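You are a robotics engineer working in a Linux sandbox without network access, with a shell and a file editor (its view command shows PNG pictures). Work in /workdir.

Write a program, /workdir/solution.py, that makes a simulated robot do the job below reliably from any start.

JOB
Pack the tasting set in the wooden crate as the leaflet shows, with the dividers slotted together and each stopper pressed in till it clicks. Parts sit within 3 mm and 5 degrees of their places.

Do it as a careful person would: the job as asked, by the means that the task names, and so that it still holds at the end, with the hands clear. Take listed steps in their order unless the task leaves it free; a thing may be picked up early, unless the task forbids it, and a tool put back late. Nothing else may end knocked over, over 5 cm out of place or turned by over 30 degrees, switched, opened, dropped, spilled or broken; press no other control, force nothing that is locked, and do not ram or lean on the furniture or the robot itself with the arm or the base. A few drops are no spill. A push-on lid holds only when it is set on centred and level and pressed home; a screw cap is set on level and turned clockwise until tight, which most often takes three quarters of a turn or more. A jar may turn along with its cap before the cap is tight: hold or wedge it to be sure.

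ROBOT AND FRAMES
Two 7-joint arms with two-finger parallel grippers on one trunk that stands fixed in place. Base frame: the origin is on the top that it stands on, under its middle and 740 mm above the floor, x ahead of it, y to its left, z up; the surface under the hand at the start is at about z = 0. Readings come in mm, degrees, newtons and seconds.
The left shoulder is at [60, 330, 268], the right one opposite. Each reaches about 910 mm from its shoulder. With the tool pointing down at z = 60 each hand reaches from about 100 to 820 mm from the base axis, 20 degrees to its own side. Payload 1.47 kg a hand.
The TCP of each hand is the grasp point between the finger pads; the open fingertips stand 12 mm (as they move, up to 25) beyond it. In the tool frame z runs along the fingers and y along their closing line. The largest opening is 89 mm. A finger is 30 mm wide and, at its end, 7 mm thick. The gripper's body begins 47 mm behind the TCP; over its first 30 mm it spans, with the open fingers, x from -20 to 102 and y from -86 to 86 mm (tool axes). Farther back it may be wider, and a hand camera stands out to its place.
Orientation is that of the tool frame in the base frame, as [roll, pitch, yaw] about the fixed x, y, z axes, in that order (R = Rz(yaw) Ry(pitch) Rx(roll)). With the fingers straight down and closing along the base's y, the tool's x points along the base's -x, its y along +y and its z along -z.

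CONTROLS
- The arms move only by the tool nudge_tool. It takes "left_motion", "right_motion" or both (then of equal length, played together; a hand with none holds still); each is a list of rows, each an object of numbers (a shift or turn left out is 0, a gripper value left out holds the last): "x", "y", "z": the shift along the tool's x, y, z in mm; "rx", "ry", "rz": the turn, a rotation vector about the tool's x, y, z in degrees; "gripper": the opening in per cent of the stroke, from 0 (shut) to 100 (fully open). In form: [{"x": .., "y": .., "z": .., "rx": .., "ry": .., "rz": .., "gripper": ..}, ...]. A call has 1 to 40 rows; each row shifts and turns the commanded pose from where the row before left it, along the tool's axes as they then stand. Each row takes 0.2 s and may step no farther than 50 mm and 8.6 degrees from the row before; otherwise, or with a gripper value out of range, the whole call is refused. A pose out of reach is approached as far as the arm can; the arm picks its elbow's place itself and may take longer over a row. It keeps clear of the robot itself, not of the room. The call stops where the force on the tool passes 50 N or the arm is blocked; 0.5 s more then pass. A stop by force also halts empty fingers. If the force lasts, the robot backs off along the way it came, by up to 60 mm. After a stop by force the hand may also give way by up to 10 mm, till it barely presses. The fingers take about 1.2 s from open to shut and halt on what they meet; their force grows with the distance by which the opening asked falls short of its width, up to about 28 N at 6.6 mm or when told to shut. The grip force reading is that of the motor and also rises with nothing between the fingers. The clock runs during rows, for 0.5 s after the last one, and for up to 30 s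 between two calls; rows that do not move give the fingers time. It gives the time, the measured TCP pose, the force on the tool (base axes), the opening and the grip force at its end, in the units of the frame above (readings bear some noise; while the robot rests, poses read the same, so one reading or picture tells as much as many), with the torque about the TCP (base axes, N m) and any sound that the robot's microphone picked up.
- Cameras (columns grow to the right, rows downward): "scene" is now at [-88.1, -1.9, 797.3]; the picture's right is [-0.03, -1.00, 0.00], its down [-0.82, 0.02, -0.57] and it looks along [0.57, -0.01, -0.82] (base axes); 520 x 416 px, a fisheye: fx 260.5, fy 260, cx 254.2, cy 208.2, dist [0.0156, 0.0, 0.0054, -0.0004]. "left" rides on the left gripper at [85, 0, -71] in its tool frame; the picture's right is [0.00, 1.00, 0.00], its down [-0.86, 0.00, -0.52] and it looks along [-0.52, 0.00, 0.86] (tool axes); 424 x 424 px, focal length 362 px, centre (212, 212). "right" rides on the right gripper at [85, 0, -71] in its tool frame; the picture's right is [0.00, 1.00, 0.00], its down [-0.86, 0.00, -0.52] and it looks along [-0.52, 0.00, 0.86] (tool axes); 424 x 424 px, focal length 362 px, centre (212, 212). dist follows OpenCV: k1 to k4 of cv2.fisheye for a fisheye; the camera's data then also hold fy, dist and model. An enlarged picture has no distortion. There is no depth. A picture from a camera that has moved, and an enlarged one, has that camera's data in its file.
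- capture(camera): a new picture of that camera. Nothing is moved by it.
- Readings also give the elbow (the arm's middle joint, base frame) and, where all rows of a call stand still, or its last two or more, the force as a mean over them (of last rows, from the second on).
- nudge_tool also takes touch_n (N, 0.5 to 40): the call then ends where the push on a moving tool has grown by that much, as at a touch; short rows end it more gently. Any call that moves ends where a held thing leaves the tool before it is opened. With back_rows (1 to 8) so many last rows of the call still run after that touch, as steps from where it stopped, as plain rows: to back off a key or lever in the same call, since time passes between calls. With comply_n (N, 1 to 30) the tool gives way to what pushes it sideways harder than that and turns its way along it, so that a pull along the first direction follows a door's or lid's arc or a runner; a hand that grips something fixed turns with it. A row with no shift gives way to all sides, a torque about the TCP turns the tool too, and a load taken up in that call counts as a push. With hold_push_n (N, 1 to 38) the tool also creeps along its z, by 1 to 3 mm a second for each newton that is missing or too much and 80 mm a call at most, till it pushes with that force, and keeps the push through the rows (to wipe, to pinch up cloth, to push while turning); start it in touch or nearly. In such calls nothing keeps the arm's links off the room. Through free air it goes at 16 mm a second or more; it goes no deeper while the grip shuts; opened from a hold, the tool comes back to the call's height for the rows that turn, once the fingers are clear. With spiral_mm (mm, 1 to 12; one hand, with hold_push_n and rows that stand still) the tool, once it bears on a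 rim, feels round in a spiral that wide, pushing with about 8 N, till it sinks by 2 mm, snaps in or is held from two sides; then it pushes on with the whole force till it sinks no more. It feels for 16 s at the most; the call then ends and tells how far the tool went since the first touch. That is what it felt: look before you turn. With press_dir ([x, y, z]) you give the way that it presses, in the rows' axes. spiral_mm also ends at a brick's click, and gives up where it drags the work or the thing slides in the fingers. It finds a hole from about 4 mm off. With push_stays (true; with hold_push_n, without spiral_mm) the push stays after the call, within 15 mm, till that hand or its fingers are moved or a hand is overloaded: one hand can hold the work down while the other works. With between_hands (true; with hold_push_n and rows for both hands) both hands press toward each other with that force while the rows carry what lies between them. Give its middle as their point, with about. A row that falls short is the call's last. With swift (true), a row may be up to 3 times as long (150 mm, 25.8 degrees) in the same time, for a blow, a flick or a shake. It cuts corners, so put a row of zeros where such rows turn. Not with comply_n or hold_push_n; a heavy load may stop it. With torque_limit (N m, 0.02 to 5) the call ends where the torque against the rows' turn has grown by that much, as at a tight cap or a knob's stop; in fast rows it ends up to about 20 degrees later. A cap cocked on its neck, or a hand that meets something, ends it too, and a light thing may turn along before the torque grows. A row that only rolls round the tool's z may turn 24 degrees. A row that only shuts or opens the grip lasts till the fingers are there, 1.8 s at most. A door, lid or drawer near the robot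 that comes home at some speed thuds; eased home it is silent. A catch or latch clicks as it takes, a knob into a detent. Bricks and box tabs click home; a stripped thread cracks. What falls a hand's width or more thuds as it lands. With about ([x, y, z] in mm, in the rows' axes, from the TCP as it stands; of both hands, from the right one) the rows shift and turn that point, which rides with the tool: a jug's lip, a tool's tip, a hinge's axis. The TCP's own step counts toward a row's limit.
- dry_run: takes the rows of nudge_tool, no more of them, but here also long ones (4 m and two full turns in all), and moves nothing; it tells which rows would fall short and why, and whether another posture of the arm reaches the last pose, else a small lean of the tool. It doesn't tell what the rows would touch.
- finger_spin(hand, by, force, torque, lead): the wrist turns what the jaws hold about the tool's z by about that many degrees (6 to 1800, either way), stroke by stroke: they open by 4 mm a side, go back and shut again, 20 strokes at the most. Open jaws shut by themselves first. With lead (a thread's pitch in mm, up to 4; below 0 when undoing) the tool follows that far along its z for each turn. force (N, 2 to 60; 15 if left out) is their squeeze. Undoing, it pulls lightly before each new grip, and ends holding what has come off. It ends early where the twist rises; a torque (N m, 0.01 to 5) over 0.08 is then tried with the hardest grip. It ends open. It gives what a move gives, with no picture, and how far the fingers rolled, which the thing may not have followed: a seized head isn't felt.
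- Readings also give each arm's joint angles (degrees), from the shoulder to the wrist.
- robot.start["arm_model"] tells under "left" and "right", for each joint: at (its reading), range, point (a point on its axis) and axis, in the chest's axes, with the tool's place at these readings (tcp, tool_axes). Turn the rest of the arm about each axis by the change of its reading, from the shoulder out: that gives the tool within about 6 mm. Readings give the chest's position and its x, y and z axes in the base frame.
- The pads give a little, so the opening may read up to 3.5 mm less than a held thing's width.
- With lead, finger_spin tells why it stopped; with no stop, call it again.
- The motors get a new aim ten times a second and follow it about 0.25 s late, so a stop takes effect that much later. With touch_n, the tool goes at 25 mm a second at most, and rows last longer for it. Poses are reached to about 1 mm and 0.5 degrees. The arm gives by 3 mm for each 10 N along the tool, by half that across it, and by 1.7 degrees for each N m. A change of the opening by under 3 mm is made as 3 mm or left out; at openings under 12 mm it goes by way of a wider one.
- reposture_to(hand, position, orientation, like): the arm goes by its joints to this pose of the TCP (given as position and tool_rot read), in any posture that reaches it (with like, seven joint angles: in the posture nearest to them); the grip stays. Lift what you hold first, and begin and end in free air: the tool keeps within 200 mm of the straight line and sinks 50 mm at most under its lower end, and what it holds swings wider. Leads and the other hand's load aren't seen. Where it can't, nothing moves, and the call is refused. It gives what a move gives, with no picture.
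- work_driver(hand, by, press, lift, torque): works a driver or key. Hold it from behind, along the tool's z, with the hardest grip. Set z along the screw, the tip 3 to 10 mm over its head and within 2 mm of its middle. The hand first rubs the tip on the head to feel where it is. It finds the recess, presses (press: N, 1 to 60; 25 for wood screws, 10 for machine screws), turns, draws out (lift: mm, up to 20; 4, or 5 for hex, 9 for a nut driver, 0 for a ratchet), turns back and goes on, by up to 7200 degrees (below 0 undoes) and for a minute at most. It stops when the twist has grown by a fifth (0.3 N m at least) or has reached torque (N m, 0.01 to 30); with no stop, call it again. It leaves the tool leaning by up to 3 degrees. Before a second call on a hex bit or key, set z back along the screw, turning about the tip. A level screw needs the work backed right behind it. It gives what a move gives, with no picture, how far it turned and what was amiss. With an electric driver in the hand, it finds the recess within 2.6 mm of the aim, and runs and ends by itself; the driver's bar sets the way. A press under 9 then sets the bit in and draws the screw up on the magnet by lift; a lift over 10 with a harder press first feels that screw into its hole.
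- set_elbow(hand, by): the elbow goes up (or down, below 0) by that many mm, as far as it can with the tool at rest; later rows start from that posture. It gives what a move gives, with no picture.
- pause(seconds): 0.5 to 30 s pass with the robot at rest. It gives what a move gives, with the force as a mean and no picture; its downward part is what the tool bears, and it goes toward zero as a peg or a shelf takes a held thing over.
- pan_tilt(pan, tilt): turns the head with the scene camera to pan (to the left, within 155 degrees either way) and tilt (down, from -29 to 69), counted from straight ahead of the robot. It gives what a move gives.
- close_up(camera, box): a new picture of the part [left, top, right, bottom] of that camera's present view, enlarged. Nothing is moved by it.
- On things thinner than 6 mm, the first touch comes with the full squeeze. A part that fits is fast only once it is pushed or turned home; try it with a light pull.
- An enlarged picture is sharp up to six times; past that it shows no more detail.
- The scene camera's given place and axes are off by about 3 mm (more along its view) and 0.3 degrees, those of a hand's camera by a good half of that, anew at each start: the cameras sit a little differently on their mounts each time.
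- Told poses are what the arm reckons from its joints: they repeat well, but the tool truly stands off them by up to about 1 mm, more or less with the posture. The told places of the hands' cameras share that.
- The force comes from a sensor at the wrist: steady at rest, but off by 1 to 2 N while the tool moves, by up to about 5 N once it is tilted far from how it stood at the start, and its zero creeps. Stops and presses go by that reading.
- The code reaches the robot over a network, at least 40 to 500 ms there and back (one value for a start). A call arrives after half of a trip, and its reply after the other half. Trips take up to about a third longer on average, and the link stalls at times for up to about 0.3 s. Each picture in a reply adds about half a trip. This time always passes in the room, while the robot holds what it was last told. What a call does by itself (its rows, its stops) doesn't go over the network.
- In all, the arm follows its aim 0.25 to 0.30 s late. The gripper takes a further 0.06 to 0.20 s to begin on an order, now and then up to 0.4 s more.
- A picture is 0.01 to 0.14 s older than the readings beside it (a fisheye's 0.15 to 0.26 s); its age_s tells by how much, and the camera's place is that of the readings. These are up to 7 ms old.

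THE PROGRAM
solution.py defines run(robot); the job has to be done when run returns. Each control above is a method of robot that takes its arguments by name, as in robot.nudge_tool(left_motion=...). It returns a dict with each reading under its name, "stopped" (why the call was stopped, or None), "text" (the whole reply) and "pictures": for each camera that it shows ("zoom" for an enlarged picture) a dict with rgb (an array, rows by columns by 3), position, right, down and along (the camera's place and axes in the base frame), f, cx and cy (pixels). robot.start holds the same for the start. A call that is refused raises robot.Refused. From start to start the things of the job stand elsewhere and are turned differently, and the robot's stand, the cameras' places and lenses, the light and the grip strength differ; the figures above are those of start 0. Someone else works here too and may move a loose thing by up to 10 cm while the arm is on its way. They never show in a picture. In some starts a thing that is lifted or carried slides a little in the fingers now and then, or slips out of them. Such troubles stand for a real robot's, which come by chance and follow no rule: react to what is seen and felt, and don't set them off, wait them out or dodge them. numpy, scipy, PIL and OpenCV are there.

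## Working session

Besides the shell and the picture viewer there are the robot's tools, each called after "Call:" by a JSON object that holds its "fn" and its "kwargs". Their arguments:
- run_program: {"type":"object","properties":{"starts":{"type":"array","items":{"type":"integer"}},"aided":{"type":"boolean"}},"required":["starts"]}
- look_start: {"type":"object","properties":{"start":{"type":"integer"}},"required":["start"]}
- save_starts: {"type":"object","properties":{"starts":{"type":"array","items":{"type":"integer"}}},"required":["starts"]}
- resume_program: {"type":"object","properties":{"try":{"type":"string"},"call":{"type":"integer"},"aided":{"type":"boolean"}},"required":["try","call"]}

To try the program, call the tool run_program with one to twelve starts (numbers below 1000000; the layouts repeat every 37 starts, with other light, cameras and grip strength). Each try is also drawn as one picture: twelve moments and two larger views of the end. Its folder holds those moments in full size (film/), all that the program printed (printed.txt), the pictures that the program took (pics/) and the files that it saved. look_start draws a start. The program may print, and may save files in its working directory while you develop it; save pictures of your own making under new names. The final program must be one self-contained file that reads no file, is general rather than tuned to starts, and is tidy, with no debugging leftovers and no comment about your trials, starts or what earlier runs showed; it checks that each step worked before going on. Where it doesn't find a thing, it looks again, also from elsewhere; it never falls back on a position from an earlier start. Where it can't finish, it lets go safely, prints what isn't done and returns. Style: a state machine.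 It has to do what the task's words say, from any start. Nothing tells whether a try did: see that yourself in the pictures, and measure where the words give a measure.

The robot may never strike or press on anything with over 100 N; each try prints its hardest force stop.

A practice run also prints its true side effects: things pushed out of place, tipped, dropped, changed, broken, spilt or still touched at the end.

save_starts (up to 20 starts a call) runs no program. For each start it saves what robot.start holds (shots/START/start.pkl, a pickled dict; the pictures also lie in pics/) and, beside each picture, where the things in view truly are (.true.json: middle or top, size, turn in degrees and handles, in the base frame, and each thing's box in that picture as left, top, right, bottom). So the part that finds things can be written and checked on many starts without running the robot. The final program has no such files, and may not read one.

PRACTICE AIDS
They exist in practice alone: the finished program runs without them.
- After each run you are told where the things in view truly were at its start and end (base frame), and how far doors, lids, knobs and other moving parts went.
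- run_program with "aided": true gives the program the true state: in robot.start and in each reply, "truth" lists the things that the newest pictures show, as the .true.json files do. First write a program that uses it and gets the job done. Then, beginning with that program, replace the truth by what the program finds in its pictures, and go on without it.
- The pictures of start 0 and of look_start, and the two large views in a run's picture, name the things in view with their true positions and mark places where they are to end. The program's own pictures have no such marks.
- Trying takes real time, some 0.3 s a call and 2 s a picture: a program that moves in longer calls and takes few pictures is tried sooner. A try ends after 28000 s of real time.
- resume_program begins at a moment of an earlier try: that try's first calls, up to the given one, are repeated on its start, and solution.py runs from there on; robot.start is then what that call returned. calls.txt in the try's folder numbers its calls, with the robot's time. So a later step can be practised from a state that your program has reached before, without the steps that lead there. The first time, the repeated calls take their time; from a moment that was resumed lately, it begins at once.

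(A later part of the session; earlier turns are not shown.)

View /workdir/tmp/m.png

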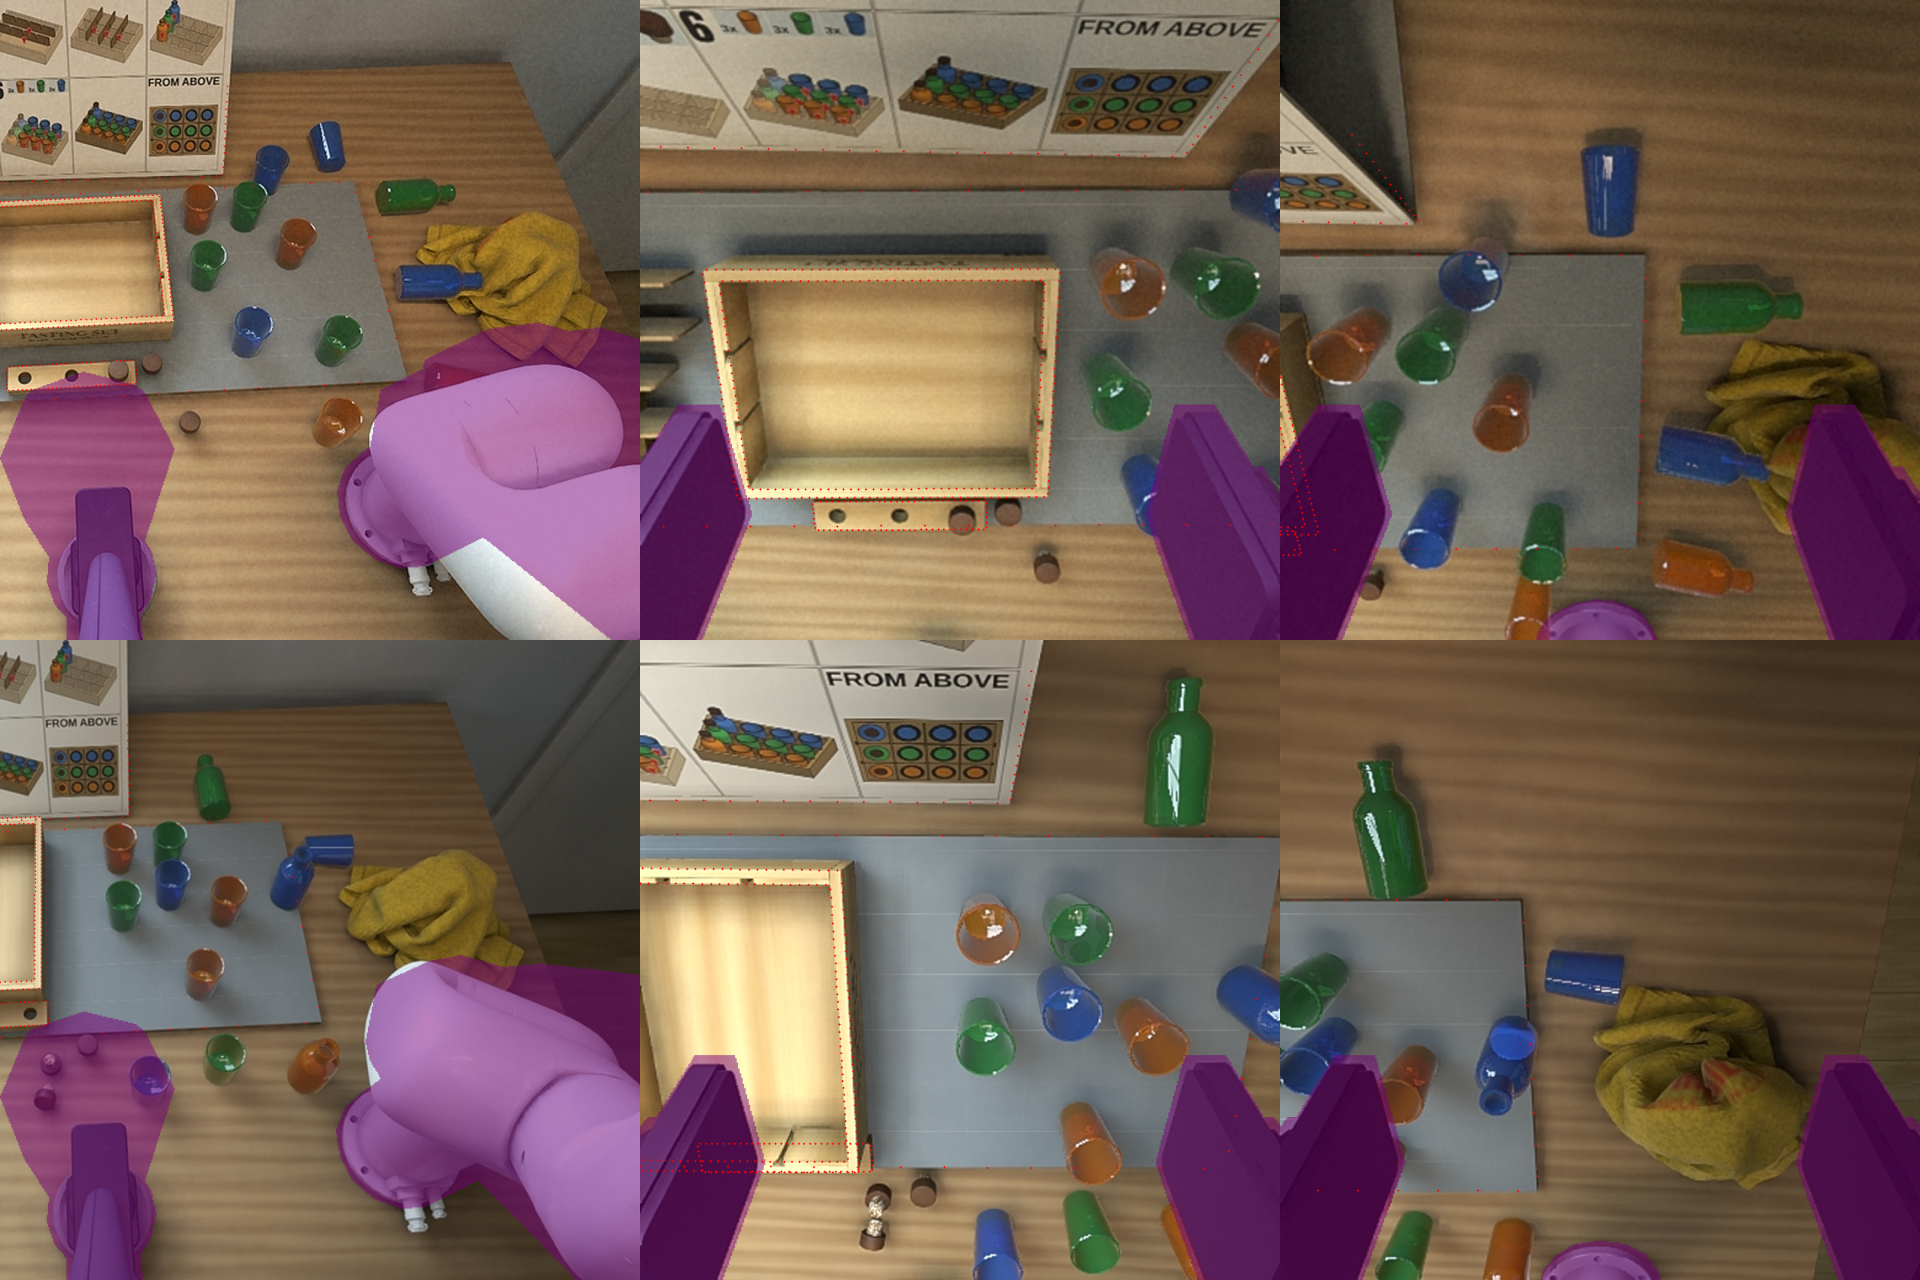

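```bash
cd /workdir && ls -la . src tmp | head -100 && wc -l src/*.py
```

```text
.:
total 60
drwxr-xr-x  8 agent agent 4096 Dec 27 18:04 .
drwxr-xr-x 22 root  root  4096 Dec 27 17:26 ..
-rw-r--r--  1 agent agent 4020 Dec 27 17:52 base.py
-rw-r--r--  1 agent agent 1513 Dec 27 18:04 dev.py
-rw-r--r--  1 agent agent 1001 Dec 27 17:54 kin.py
drwxr-xr-x  2 agent agent 4096 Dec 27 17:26 pics
drwxr-xr-x 20 agent agent 4096 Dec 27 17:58 runs
drwxr-xr-x 39 agent agent 4096 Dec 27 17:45 shots
-rw-r--r--  1 agent agent 5165 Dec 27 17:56 solution.py
drwxr-xr-x  2 agent agent 4096 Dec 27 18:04 src
drwxr-xr-x  3 agent agent 4096 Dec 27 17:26 start0
drwxr-xr-x  2 agent agent 4096 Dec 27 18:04 tmp
-rw-r--r--  1 agent agent 3269 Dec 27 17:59 tools.py

src:
total 36
drwxr-xr-x 2 agent agent 4096 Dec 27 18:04 .
drwxr-xr-x 8 agent agent 4096 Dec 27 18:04 ..
-rw-r--r-- 1 agent agent 3556 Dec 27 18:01 a_geometry.py
-rw-r--r-- 1 agent agent 6259 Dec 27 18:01 b_view.py
-rw-r--r-- 1 agent agent 7372 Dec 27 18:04 c_robot.py
-rw-r--r-- 1 agent agent 5984 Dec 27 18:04 d_fixtures.py

tmp:
total 3620
drwxr-xr-x 2 agent agent    4096 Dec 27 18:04 .
drwxr-xr-x 8 agent agent    4096 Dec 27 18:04 ..
-rw-r--r-- 1 agent agent    1626 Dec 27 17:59 col.py
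-rw-r--r-- 1 agent agent    1737 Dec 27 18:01 fing.py
-rw-r--r-- 1 agent agent    1267 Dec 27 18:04 fix.py
-rw-r--r-- 1 agent agent 2662989 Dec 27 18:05 m.png
-rw-r--r-- 1 agent agent 1012351 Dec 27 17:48 m2.png
-rw-r--r-- 1 agent agent    1669 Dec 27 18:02 size.py
  118 src/a_geometry.py
  142 src/b_view.py
  155 src/c_robot.py
  131 src/d_fixtures.py
  546 total
```

```bash
cd /workdir && cat src/a_geometry.py src/b_view.py
```

```text
"""Packs the tasting set in the wooden crate, as the leaflet shows.

The program is a state machine (class Job, at the end). Things are found by fitting their
known shapes to the pictures, every grasp is planned against a model of the table, and each
step is checked by sight and by feel before the next one begins.
Lengths are in mm, in the robot's base frame; angles are in radians unless said otherwise.
"""
import math
from dataclasses import dataclass, field, replace

import cv2
import numpy as np
from scipy.spatial.transform import Rotation

# ---------------------------------------------------------------- geometry

X, Y, Z = np.eye(3)
rad = math.radians


def unit(v):
    return v / np.maximum(np.linalg.norm(v, axis=-1, keepdims=True), 1e-9)


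def dot(a, b):
    return (a * b).sum(-1)


def dist(a, b=0.0):
    return float(np.linalg.norm(np.subtract(a, b)))


def wrap(angle):
    return (angle + math.pi) % (2 * math.pi) - math.pi


def turn(rotvec):
    """Rotation matrices of rotation vectors (..., 3)."""
    v = np.asarray(rotvec, float)
    return Rotation.from_rotvec(v.reshape(-1, 3)).as_matrix().reshape(v.shape[:-1] + (3, 3))


def rotvec(matrix):
    m = np.asarray(matrix)
    return Rotation.from_matrix(m.reshape(-1, 3, 3)).as_rotvec().reshape(m.shape[:-1])


def about_z(angle):
    return turn(np.multiply.outer(angle, Z))


def heading(angle):
    return np.stack([np.cos(angle), np.sin(angle), np.zeros_like(angle)], -1)


def between(a, b):
    """The least rotation that takes direction a to direction b."""
    axis = np.cross(a, b)
    return turn(unit(axis) * math.atan2(dist(axis), a @ b))


@dataclass
class Pose:
    p: np.ndarray
    R: np.ndarray

    def __matmul__(self, other):
        return Pose(self.p + self.R @ other.p, self.R @ other.R)

    def inverse(self):
        return Pose(-self.R.T @ self.p, self.R.T)

    def out(self, points):
        """Points of this frame, in the frame around it."""
        return np.asarray(points, float) @ self.R.T + self.p

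    def into(self, points):
        return (np.asarray(points, float) - self.p) @ self.R

    def shifted(self, shift):
        return Pose(self.p + shift, self.R)

    def at_height(self, z):
        return self.shifted((z - self.p[2]) * Z)

    def towards(self, other, part):
        return Pose(self.p + part * (other.p - self.p), self.R @ turn(part * rotvec(self.R.T @ other.R)))

    def angle_to(self, other):
        return dist(rotvec(self.R.T @ other.R))

    @property
    def yaw(self):
        return math.atan2(self.R[1, 0], self.R[0, 0])


def flat_pose(x, y, z, yaw):
    return Pose(np.array([x, y, z], float), about_z(yaw))


def maximise(score, start, spread, rounds=8, size=80):
    """Cross-entropy search; score takes a batch of parameter rows. Gives the best row and its score."""
    rng = np.random.default_rng(0)
    best, mean = np.array(start, float), np.array(start, float)
    spread = np.array(spread, float)
    cover, top = np.eye(len(spread)), -np.inf
    for _ in range(rounds):
        steps = rng.standard_normal((size, len(spread))) @ np.linalg.cholesky(cover).T
        rows = np.vstack([best, mean, mean + steps * spread])
        values = score(rows)
        order = np.argsort(-values)
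        best, top = rows[order[0]], values[order[0]]
        elite = rows[order[:max(8, size // 6)]]
        steps = (elite - mean) / np.maximum(spread, 1e-9)
        cover = 0.25 * cover + 0.75 * steps.T @ steps / len(elite) + 1e-9 * np.eye(len(spread))
        mean = elite.mean(0)
    return best, float(top)


# ---------------------------------------------------------------- pictures

WOOD_HUE = np.array([0.22, -0.38])      # log(R/G) and log(B/G) of the table top in white light


def ramp(value, low, high):
    return np.clip((value - low) / (high - low), 0, 1)


def log_colour(rgb, blur):
    """Channels: brightness, log(R/G), log(B/G)."""
    L = np.log(cv2.GaussianBlur(rgb.astype(np.float32), (0, 0), blur) + 6)
    return np.dstack([L.mean(2), L[..., 0] - L[..., 1], L[..., 2] - L[..., 1]])


def colour_cast(rgb):
    """How far the table's colour in a picture is from its colour in white light."""
    hue = log_colour(rgb, 2.0)[..., 1:].reshape(-1, 2)
    centre = WOOD_HUE
    for reach in (0.22, 0.15, 0.1, 0.1):
        near = np.linalg.norm(hue - centre, axis=1) < reach
        if near.sum() > 500:
            centre = np.median(hue[near], axis=0)
    return centre - WOOD_HUE


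class View:
    """A picture with its camera; maps of it are worked out when they are first needed."""

    def __init__(self, picture, cast=(0.0, 0.0), mount=None):
        self.rgb, self.cast, self.maps = picture["rgb"], np.float32(cast), {}
        self.pose = Pose(np.array(picture["position"], float),
                         np.column_stack([picture["right"], picture["down"], picture["along"]]))
        if mount is not None:
            self.pose = self.pose @ mount
        self.f, self.centre = picture["f"], np.array([picture["cx"], picture["cy"]], float)
        self.fisheye = picture["dist"] if picture.get("model") == "fisheye" else None
        self.free = np.ones(self.rgb.shape[:2], np.float32)    # 0 where the robot hides the view

    def project(self, points):
        q = self.pose.into(points)
        if self.fisheye is None:
            return self.centre + self.f * q[..., :2] / np.maximum(q[..., 2:], 1.0)
        r = np.linalg.norm(q[..., :2], axis=-1, keepdims=True)
        angle = np.arctan2(r, q[..., 2:])
        angle = angle * (1 + sum(k * angle ** (2 * i + 2) for i, k in enumerate(self.fisheye)))
        return self.centre + self.f * angle * q[..., :2] / np.maximum(r, 1e-9)

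    def on_level(self, pixels, z):
        """Where the rays of these pixels meet the height z."""
        q = (np.asarray(pixels, float) - self.centre) / self.f
        ray = np.concatenate([q, np.ones_like(q[..., :1])], -1) @ self.pose.R.T
        return self.pose.p + ray * (z - self.pose.p[2]) / np.minimum(ray[..., 2:], -1e-3)

    def pixel_size(self, point):
        return max(self.pose.into(point)[2], 1.0) / self.f

    @staticmethod
    def read(image, pixels, border=cv2.BORDER_CONSTANT):
        """The image's values at pixels (..., 2), interpolated."""
        flat = np.float32(pixels).reshape(-1, 2) - 0.5
        padded = np.pad(flat, ((0, -len(flat) % 1024), (0, 0))).reshape(-1, 1024, 2)
        values = cv2.remap(image, padded, None, cv2.INTER_LINEAR, borderMode=border)
        return values.reshape((-1,) + image.shape[2:])[:len(flat)].reshape(pixels.shape[:-1] + image.shape[2:])

    def at(self, image, points):
        return self.read(image, self.project(points))

    def cached(self, key, make):
        if key not in self.maps:
            self.maps[key] = make()
        return self.maps[key]

    def colour(self, blur=0.8):
        return self.cached(("colour", blur), lambda: log_colour(self.rgb, blur) - np.float32([0, *self.cast]))

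    def mask(self, name):
        """How much each pixel (0 to 1) looks like that material."""
        def make():
            light, red, blue = cv2.split(self.colour())
            if name == "blue":
                return ramp(blue - 0.6 * red, 0.17, 0.37) * ramp(blue, 0.1, 0.2) * ramp(light, 3.0, 3.3)
            if name == "green":
                return ramp(np.minimum(-red - 0.6 * blue - 0.1, -2 * red + 0.05), 0.08, 0.3) * ramp(-blue, -0.05, 0.1)
            if name == "orange":
                return ramp(red + 0.45 * np.clip(blue + 0.38, 0, 0.3), 0.29, 0.41) * ramp(-blue, 0.12, 0.25)
            if name == "brown":
                return ramp(red + 0.6 * blue, 0.03, 0.1) * ramp(-red, -0.42, -0.34) * ramp(red, 0.06, 0.13)
            if name == "yellow":
                return ramp(-blue, 0.6, 0.75) * ramp(-red, -0.36, -0.28) * ramp(red, -0.02, 0.06)
            return ramp(blue - red, -0.45, -0.28)    # grey
        return self.cached(name, make)

    def sees(self, points):
        return self.at(self.free, points)

    def hide(self, points):
        """Mark the convex hull of these points as hidden."""
        points = points[self.pose.into(points)[:, 2] > 15]
        if len(points) > 2:
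            corners = np.clip(self.project(points), -3000, 3000).astype(np.int32)
            cv2.fillConvexPoly(self.free, cv2.convexHull(corners), 0.0)

    def steps(self, image, points, normals, reach):
        """The image's step, from outside to inside, across edges at points with outward normals."""
        here = self.project(points)
        across = reach * unit(self.project(points + 0.5 * normals) - here)
        step = (self.read(image, here - across, cv2.BORDER_REPLICATE)
                - self.read(image, here + across, cv2.BORDER_REPLICATE))
        seen = self.read(self.free, here)
        return step * (seen[..., None] if image.ndim == 3 else seen)


def line(a, b, normal, spacing):
    """Rows of a point and its outward normal along an edge from a to b."""
    a, b = np.array(a, float), np.array(b, float)
    count = max(2, round(dist(a, b) / spacing))
    points = a + np.outer((np.arange(count) + 0.5) / count, b - a)
    return np.hstack([points, np.tile(np.array(normal, float), (count, 1))])


def mirrored(edges, axis):
    flip = np.ones(6)
    flip[[axis, axis + 3]] = -1
    return np.vstack([edges, edges * flip])


def placed(edges, p, R):
    """Edge points and normals for a batch of poses."""
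    return edges[:, :3] @ R.swapaxes(-1, -2) + p[..., None, :], edges[:, 3:] @ R.swapaxes(-1, -2)


def soft(step, scale):
    """A step, levelled off so that a few strong edges don't outweigh the rest."""
    return step / (np.abs(step) + scale)


def strength(step, scale=0.25):
    """The levelled size of a colour step."""
    return soft(np.sqrt(step[..., 0] ** 2 + 4 * (step[..., 1] ** 2 + step[..., 2] ** 2)), scale)
```

```bash
cd /workdir && cat src/c_robot.py
```

```text
# ---------------------------------------------------------------- the robot's own shape

SIDE = {"left": -1, "right": 1}
JOINT_LOW = np.radians([-175, -116, -175, -3, -175, -95, -175])
JOINT_HIGH = np.radians([175, 118, 175, 181, 175, 178, 175])
STROKE = 88.8
CAMERA_AT = np.array([85.3, 0.0, -70.6])     # in the tool frame
CAMERA_DIP = rad(58.84)                      # below level, with the tool pointing down
FINGERS_DOWN = np.diag([-1.0, 1.0, -1.0])


def tool_down(yaw, lean=0.0):
    return about_z(yaw) @ turn(lean * Y) @ FINGERS_DOWN


def shoulder(hand):
    return np.array([60.0, -330.0 * SIDE[hand], 268.0])


def forward(hand, q):
    """TCP, tool axes, joint places and joint axes for joint angles (..., 7)."""
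    links = [shoulder(hand), (0, 0, 0), (0, 0, 293), (52.5, 0, 0), (-77.5, 0, 342.5), (0, 0, 0), (-76, 0, 97)]
    R = np.broadcast_to(np.eye(3), q.shape[:-1] + (3, 3))
    p, places, axes = 0.0, [], []
    for i, link in enumerate(links):
        axis = Y if i % 2 else SIDE[hand] * Z
        p = p + R @ np.array(link, float)
        places.append(p)
        axes.append(R @ axis)
        R = R @ turn(q[..., i, None] * axis)
    return p + 149.8 * R[..., 2], R * [-1, -1, 1], np.stack(places, -2), np.stack(axes, -2)


def joint_margin(q):
    return np.minimum(q - JOINT_LOW, JOINT_HIGH - q).min(-1)


def follow(hand, q, p, R, steps=8):
    """The joints that a straight move to (p, R) ends in, kept off their limits, and how far it falls short."""
    p0, R0, _, _ = forward(hand, q)
    swing = rotvec(R @ R0.swapaxes(-1, -2))
    for part in [*np.linspace(0, 1, steps + 1)[1:], 1, 1, 1]:
        tcp, tool, places, axes = forward(hand, q)
        error = np.concatenate([p0 + part * (p - p0) - tcp,
                                300 * rotvec(turn(part * swing) @ R0 @ tool.swapaxes(-1, -2))], -1)
        J = np.concatenate([np.cross(axes, tcp[..., None, :] - places), 300 * axes], -1)
        solver = J @ np.linalg.inv(J.swapaxes(-1, -2) @ J + 60 * np.eye(6))
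        relief = np.clip(q, JOINT_LOW + rad(18), JOINT_HIGH - rad(18)) - q
        step = relief + (solver @ (error - (relief[..., None, :] @ J)[..., 0, :])[..., None])[..., 0]
        step *= np.minimum(1, 0.5 / np.abs(step).max(-1, keepdims=True).clip(1e-9))
        q = np.clip(q + step, JOINT_LOW + rad(2), JOINT_HIGH - rad(2))
    return q, np.linalg.norm(error, axis=-1)


def posture(hand, p, R):
    """A natural, elbow-up posture for tool poses, and how far it falls short."""
    reach = p - 200 * R[..., 2] - shoulder(hand)
    azimuth = np.arctan2(reach[..., 1], reach[..., 0])
    yaw = np.arctan2(-R[..., 1, 0] - R[..., 0, 1], R[..., 1, 1] - R[..., 0, 0])
    roll = wrap(azimuth - yaw - math.pi).clip(-rad(165), rad(165))
    q = np.broadcast_to(np.radians([0, -25, 0, 125, 0, 80, 0]), azimuth.shape + (7,)).copy()
    q[..., 0], q[..., 6] = SIDE[hand] * azimuth, SIDE[hand] * roll
    return follow(hand, q, p, R, 10)


def tip_reach(gap):
    """How far the fingertips stand beyond the TCP."""
    return math.sqrt(55 ** 2 - (35.5 - (STROKE - gap) / 2) ** 2) - 30.3


def box_points(xs, ys, zs, spacing):
    """Points on the faces of a box."""
    ticks = [np.linspace(a, b, max(2, math.ceil(abs(b - a) / spacing) + 1)) for a, b in (xs, ys, zs)]
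    grid = np.stack(np.meshgrid(*ticks, indexing="ij"), -1)
    face = np.ones(grid.shape[:3], bool)
    face[1:-1, 1:-1, 1:-1] = False
    return grid[face]


def balls(points, radius=0.0):
    return np.column_stack([points, np.broadcast_to(radius, len(points))])


def finger_parts(gap):
    """The convex parts of one finger, each as balls (x, y, z, radius) in the tool frame."""
    y, tip = gap / 2, tip_reach(gap)
    elbow = [np.interp(gap, [0, 44, STROKE], v) for v in ([46, 64, 79], [-45, -53, -70])]
    link = [(x, *yz) for yz in np.linspace((y + 11, tip - 46), elbow, 7) for x in (-4, 4)]
    return [balls(box_points((-15.5, 15.5), (y, y + 7), (tip - 43, tip), 8)),
            balls(box_points((-9, 9), (y + 7, y + 13.5), (tip - 43, tip - 10), 9)),
            balls(link, 7.5)]


def hand_balls(gap):
    finger = np.vstack(finger_parts(gap))
    body = [(x * w, y, z, 10) for z, w in ((-57, 13), (-80, 17), (-105, 21), (-135, 24))
            for x in (-1, 1) for y in (-41, -20, 0, 20, 41)]
    back = [(-41, y, z, 11) for y in (-9, 9) for z in (-93, -112)]
    camera = [(96, 0, -84, 20), (75, 0, -101, 8), (55, 0, -114, 8)]
    wrist = [(0, 0, z, 44) for z in (-170, -205, -245)] + [(0, y, -172, 13) for y in (-48, 48)]
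    return np.vstack([finger, finger * [1, -1, 1, 1], body, back, camera, wrist])


def arm_balls(hand, q):
    """Balls along the forearm and wrist for postures (..., 7)."""
    places = forward(hand, q)[2]
    elbow, wrist, flange = places[..., 3, :], places[..., 4, :], places[..., 6, :]
    centres = np.stack([elbow + t * (wrist - elbow) for t in (0, 0.3, 0.55, 0.8, 1)] + [(wrist + flange) / 2], -2)
    return centres, np.array([85, 80, 75, 70, 65, 50.0])


def hide_robot(view, joints, tools, gaps, own=None):
    """Mark what the arms, the fingers and the head's mast hide in a view."""
    around = unit(box_points((-1, 1), (-1, 1), (-1, 1), 1))

    def capsule(a, b, radius):
        for t in np.linspace(0, 1, 5)[:-1]:
            view.hide(np.vstack([a + (b - a) * s + radius * around for s in (t, t + 0.25)]))
    view.hide(box_points((-100, 82), (-32, 32), (85, 125), 200))
    view.hide(np.vstack([53 * heading(np.linspace(0, 6.3, 16)) + z * Z for z in (0, 60)]))
    capsule(np.array([-20.0, 0, 110]), np.array([-40.0, 0, 600]), 24)
    for hand in SIDE:
        places, axes = forward(hand, joints[hand])[2:]
        foot = shoulder(hand) * [1, 1, 0]
        view.hide(np.vstack([foot + r * heading(np.linspace(0, 6.3, 16)) + z * Z for r, z in ((66, 0), (56, 230))]))
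        capsule(places[1] - 55 * axes[1], places[1] + 55 * axes[1], 68)
        capsule(places[1], places[3], 85)
        for part in finger_parts(gaps[hand]):
            for flip in (1, -1):
                hull = (part[:, None, :3] + (part[:, None, 3:] + 0.4) * around).reshape(-1, 3)
                view.hide(tools[hand].out(hull * [1, flip, 1]))
        if hand != own:
            capsule(places[3], places[4], 80)
            capsule(places[4], tools[hand].out([0, 0, -95]), 62)
            capsule(tools[hand].out([30, 0, -125]), tools[hand].out([96, 0, -84]), 20)


def calibrate_mount(views):
    """The shift of a hand's camera, found from the outline of its open fingers. Views are in the tool frame."""
    y = STROKE / 2
    edges = mirrored(np.vstack([line((11, y + 0.7, 12), (-10, y + 0.7, 12), (0, -0.7, 0.7), 1.2),
                                line((-15, y + 0.2, 6), (-15, y + 0.25, -15), (-0.7, -0.7, 0), 1.2),
                                line((16, y + 6.7, 9), (16, y + 6.7, 2), Y, 0.6),
                                line((14.2, y + 3, 11.5), (14.2, y + 6, 11.5), Z, 0.2)]), 1)

    def score(shifts, blur):
        points, total = edges[:, :3] - shifts[:, None], 0
        for view in views:
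            step = view.steps(view.colour(blur), points, edges[:, 3:], 1.3 * blur + 0.3)
            total = total + (strength(step, 0.4) - 0.5 * soft(step[..., 0], 0.4)).mean(1)
        return total / len(views)
    shift, _ = maximise(lambda s: score(s, 2.5), [0, 0, 0], [1.8] * 3, 7, 200)
    return maximise(lambda s: score(s, 0.8), shift, [0.4] * 3)
```

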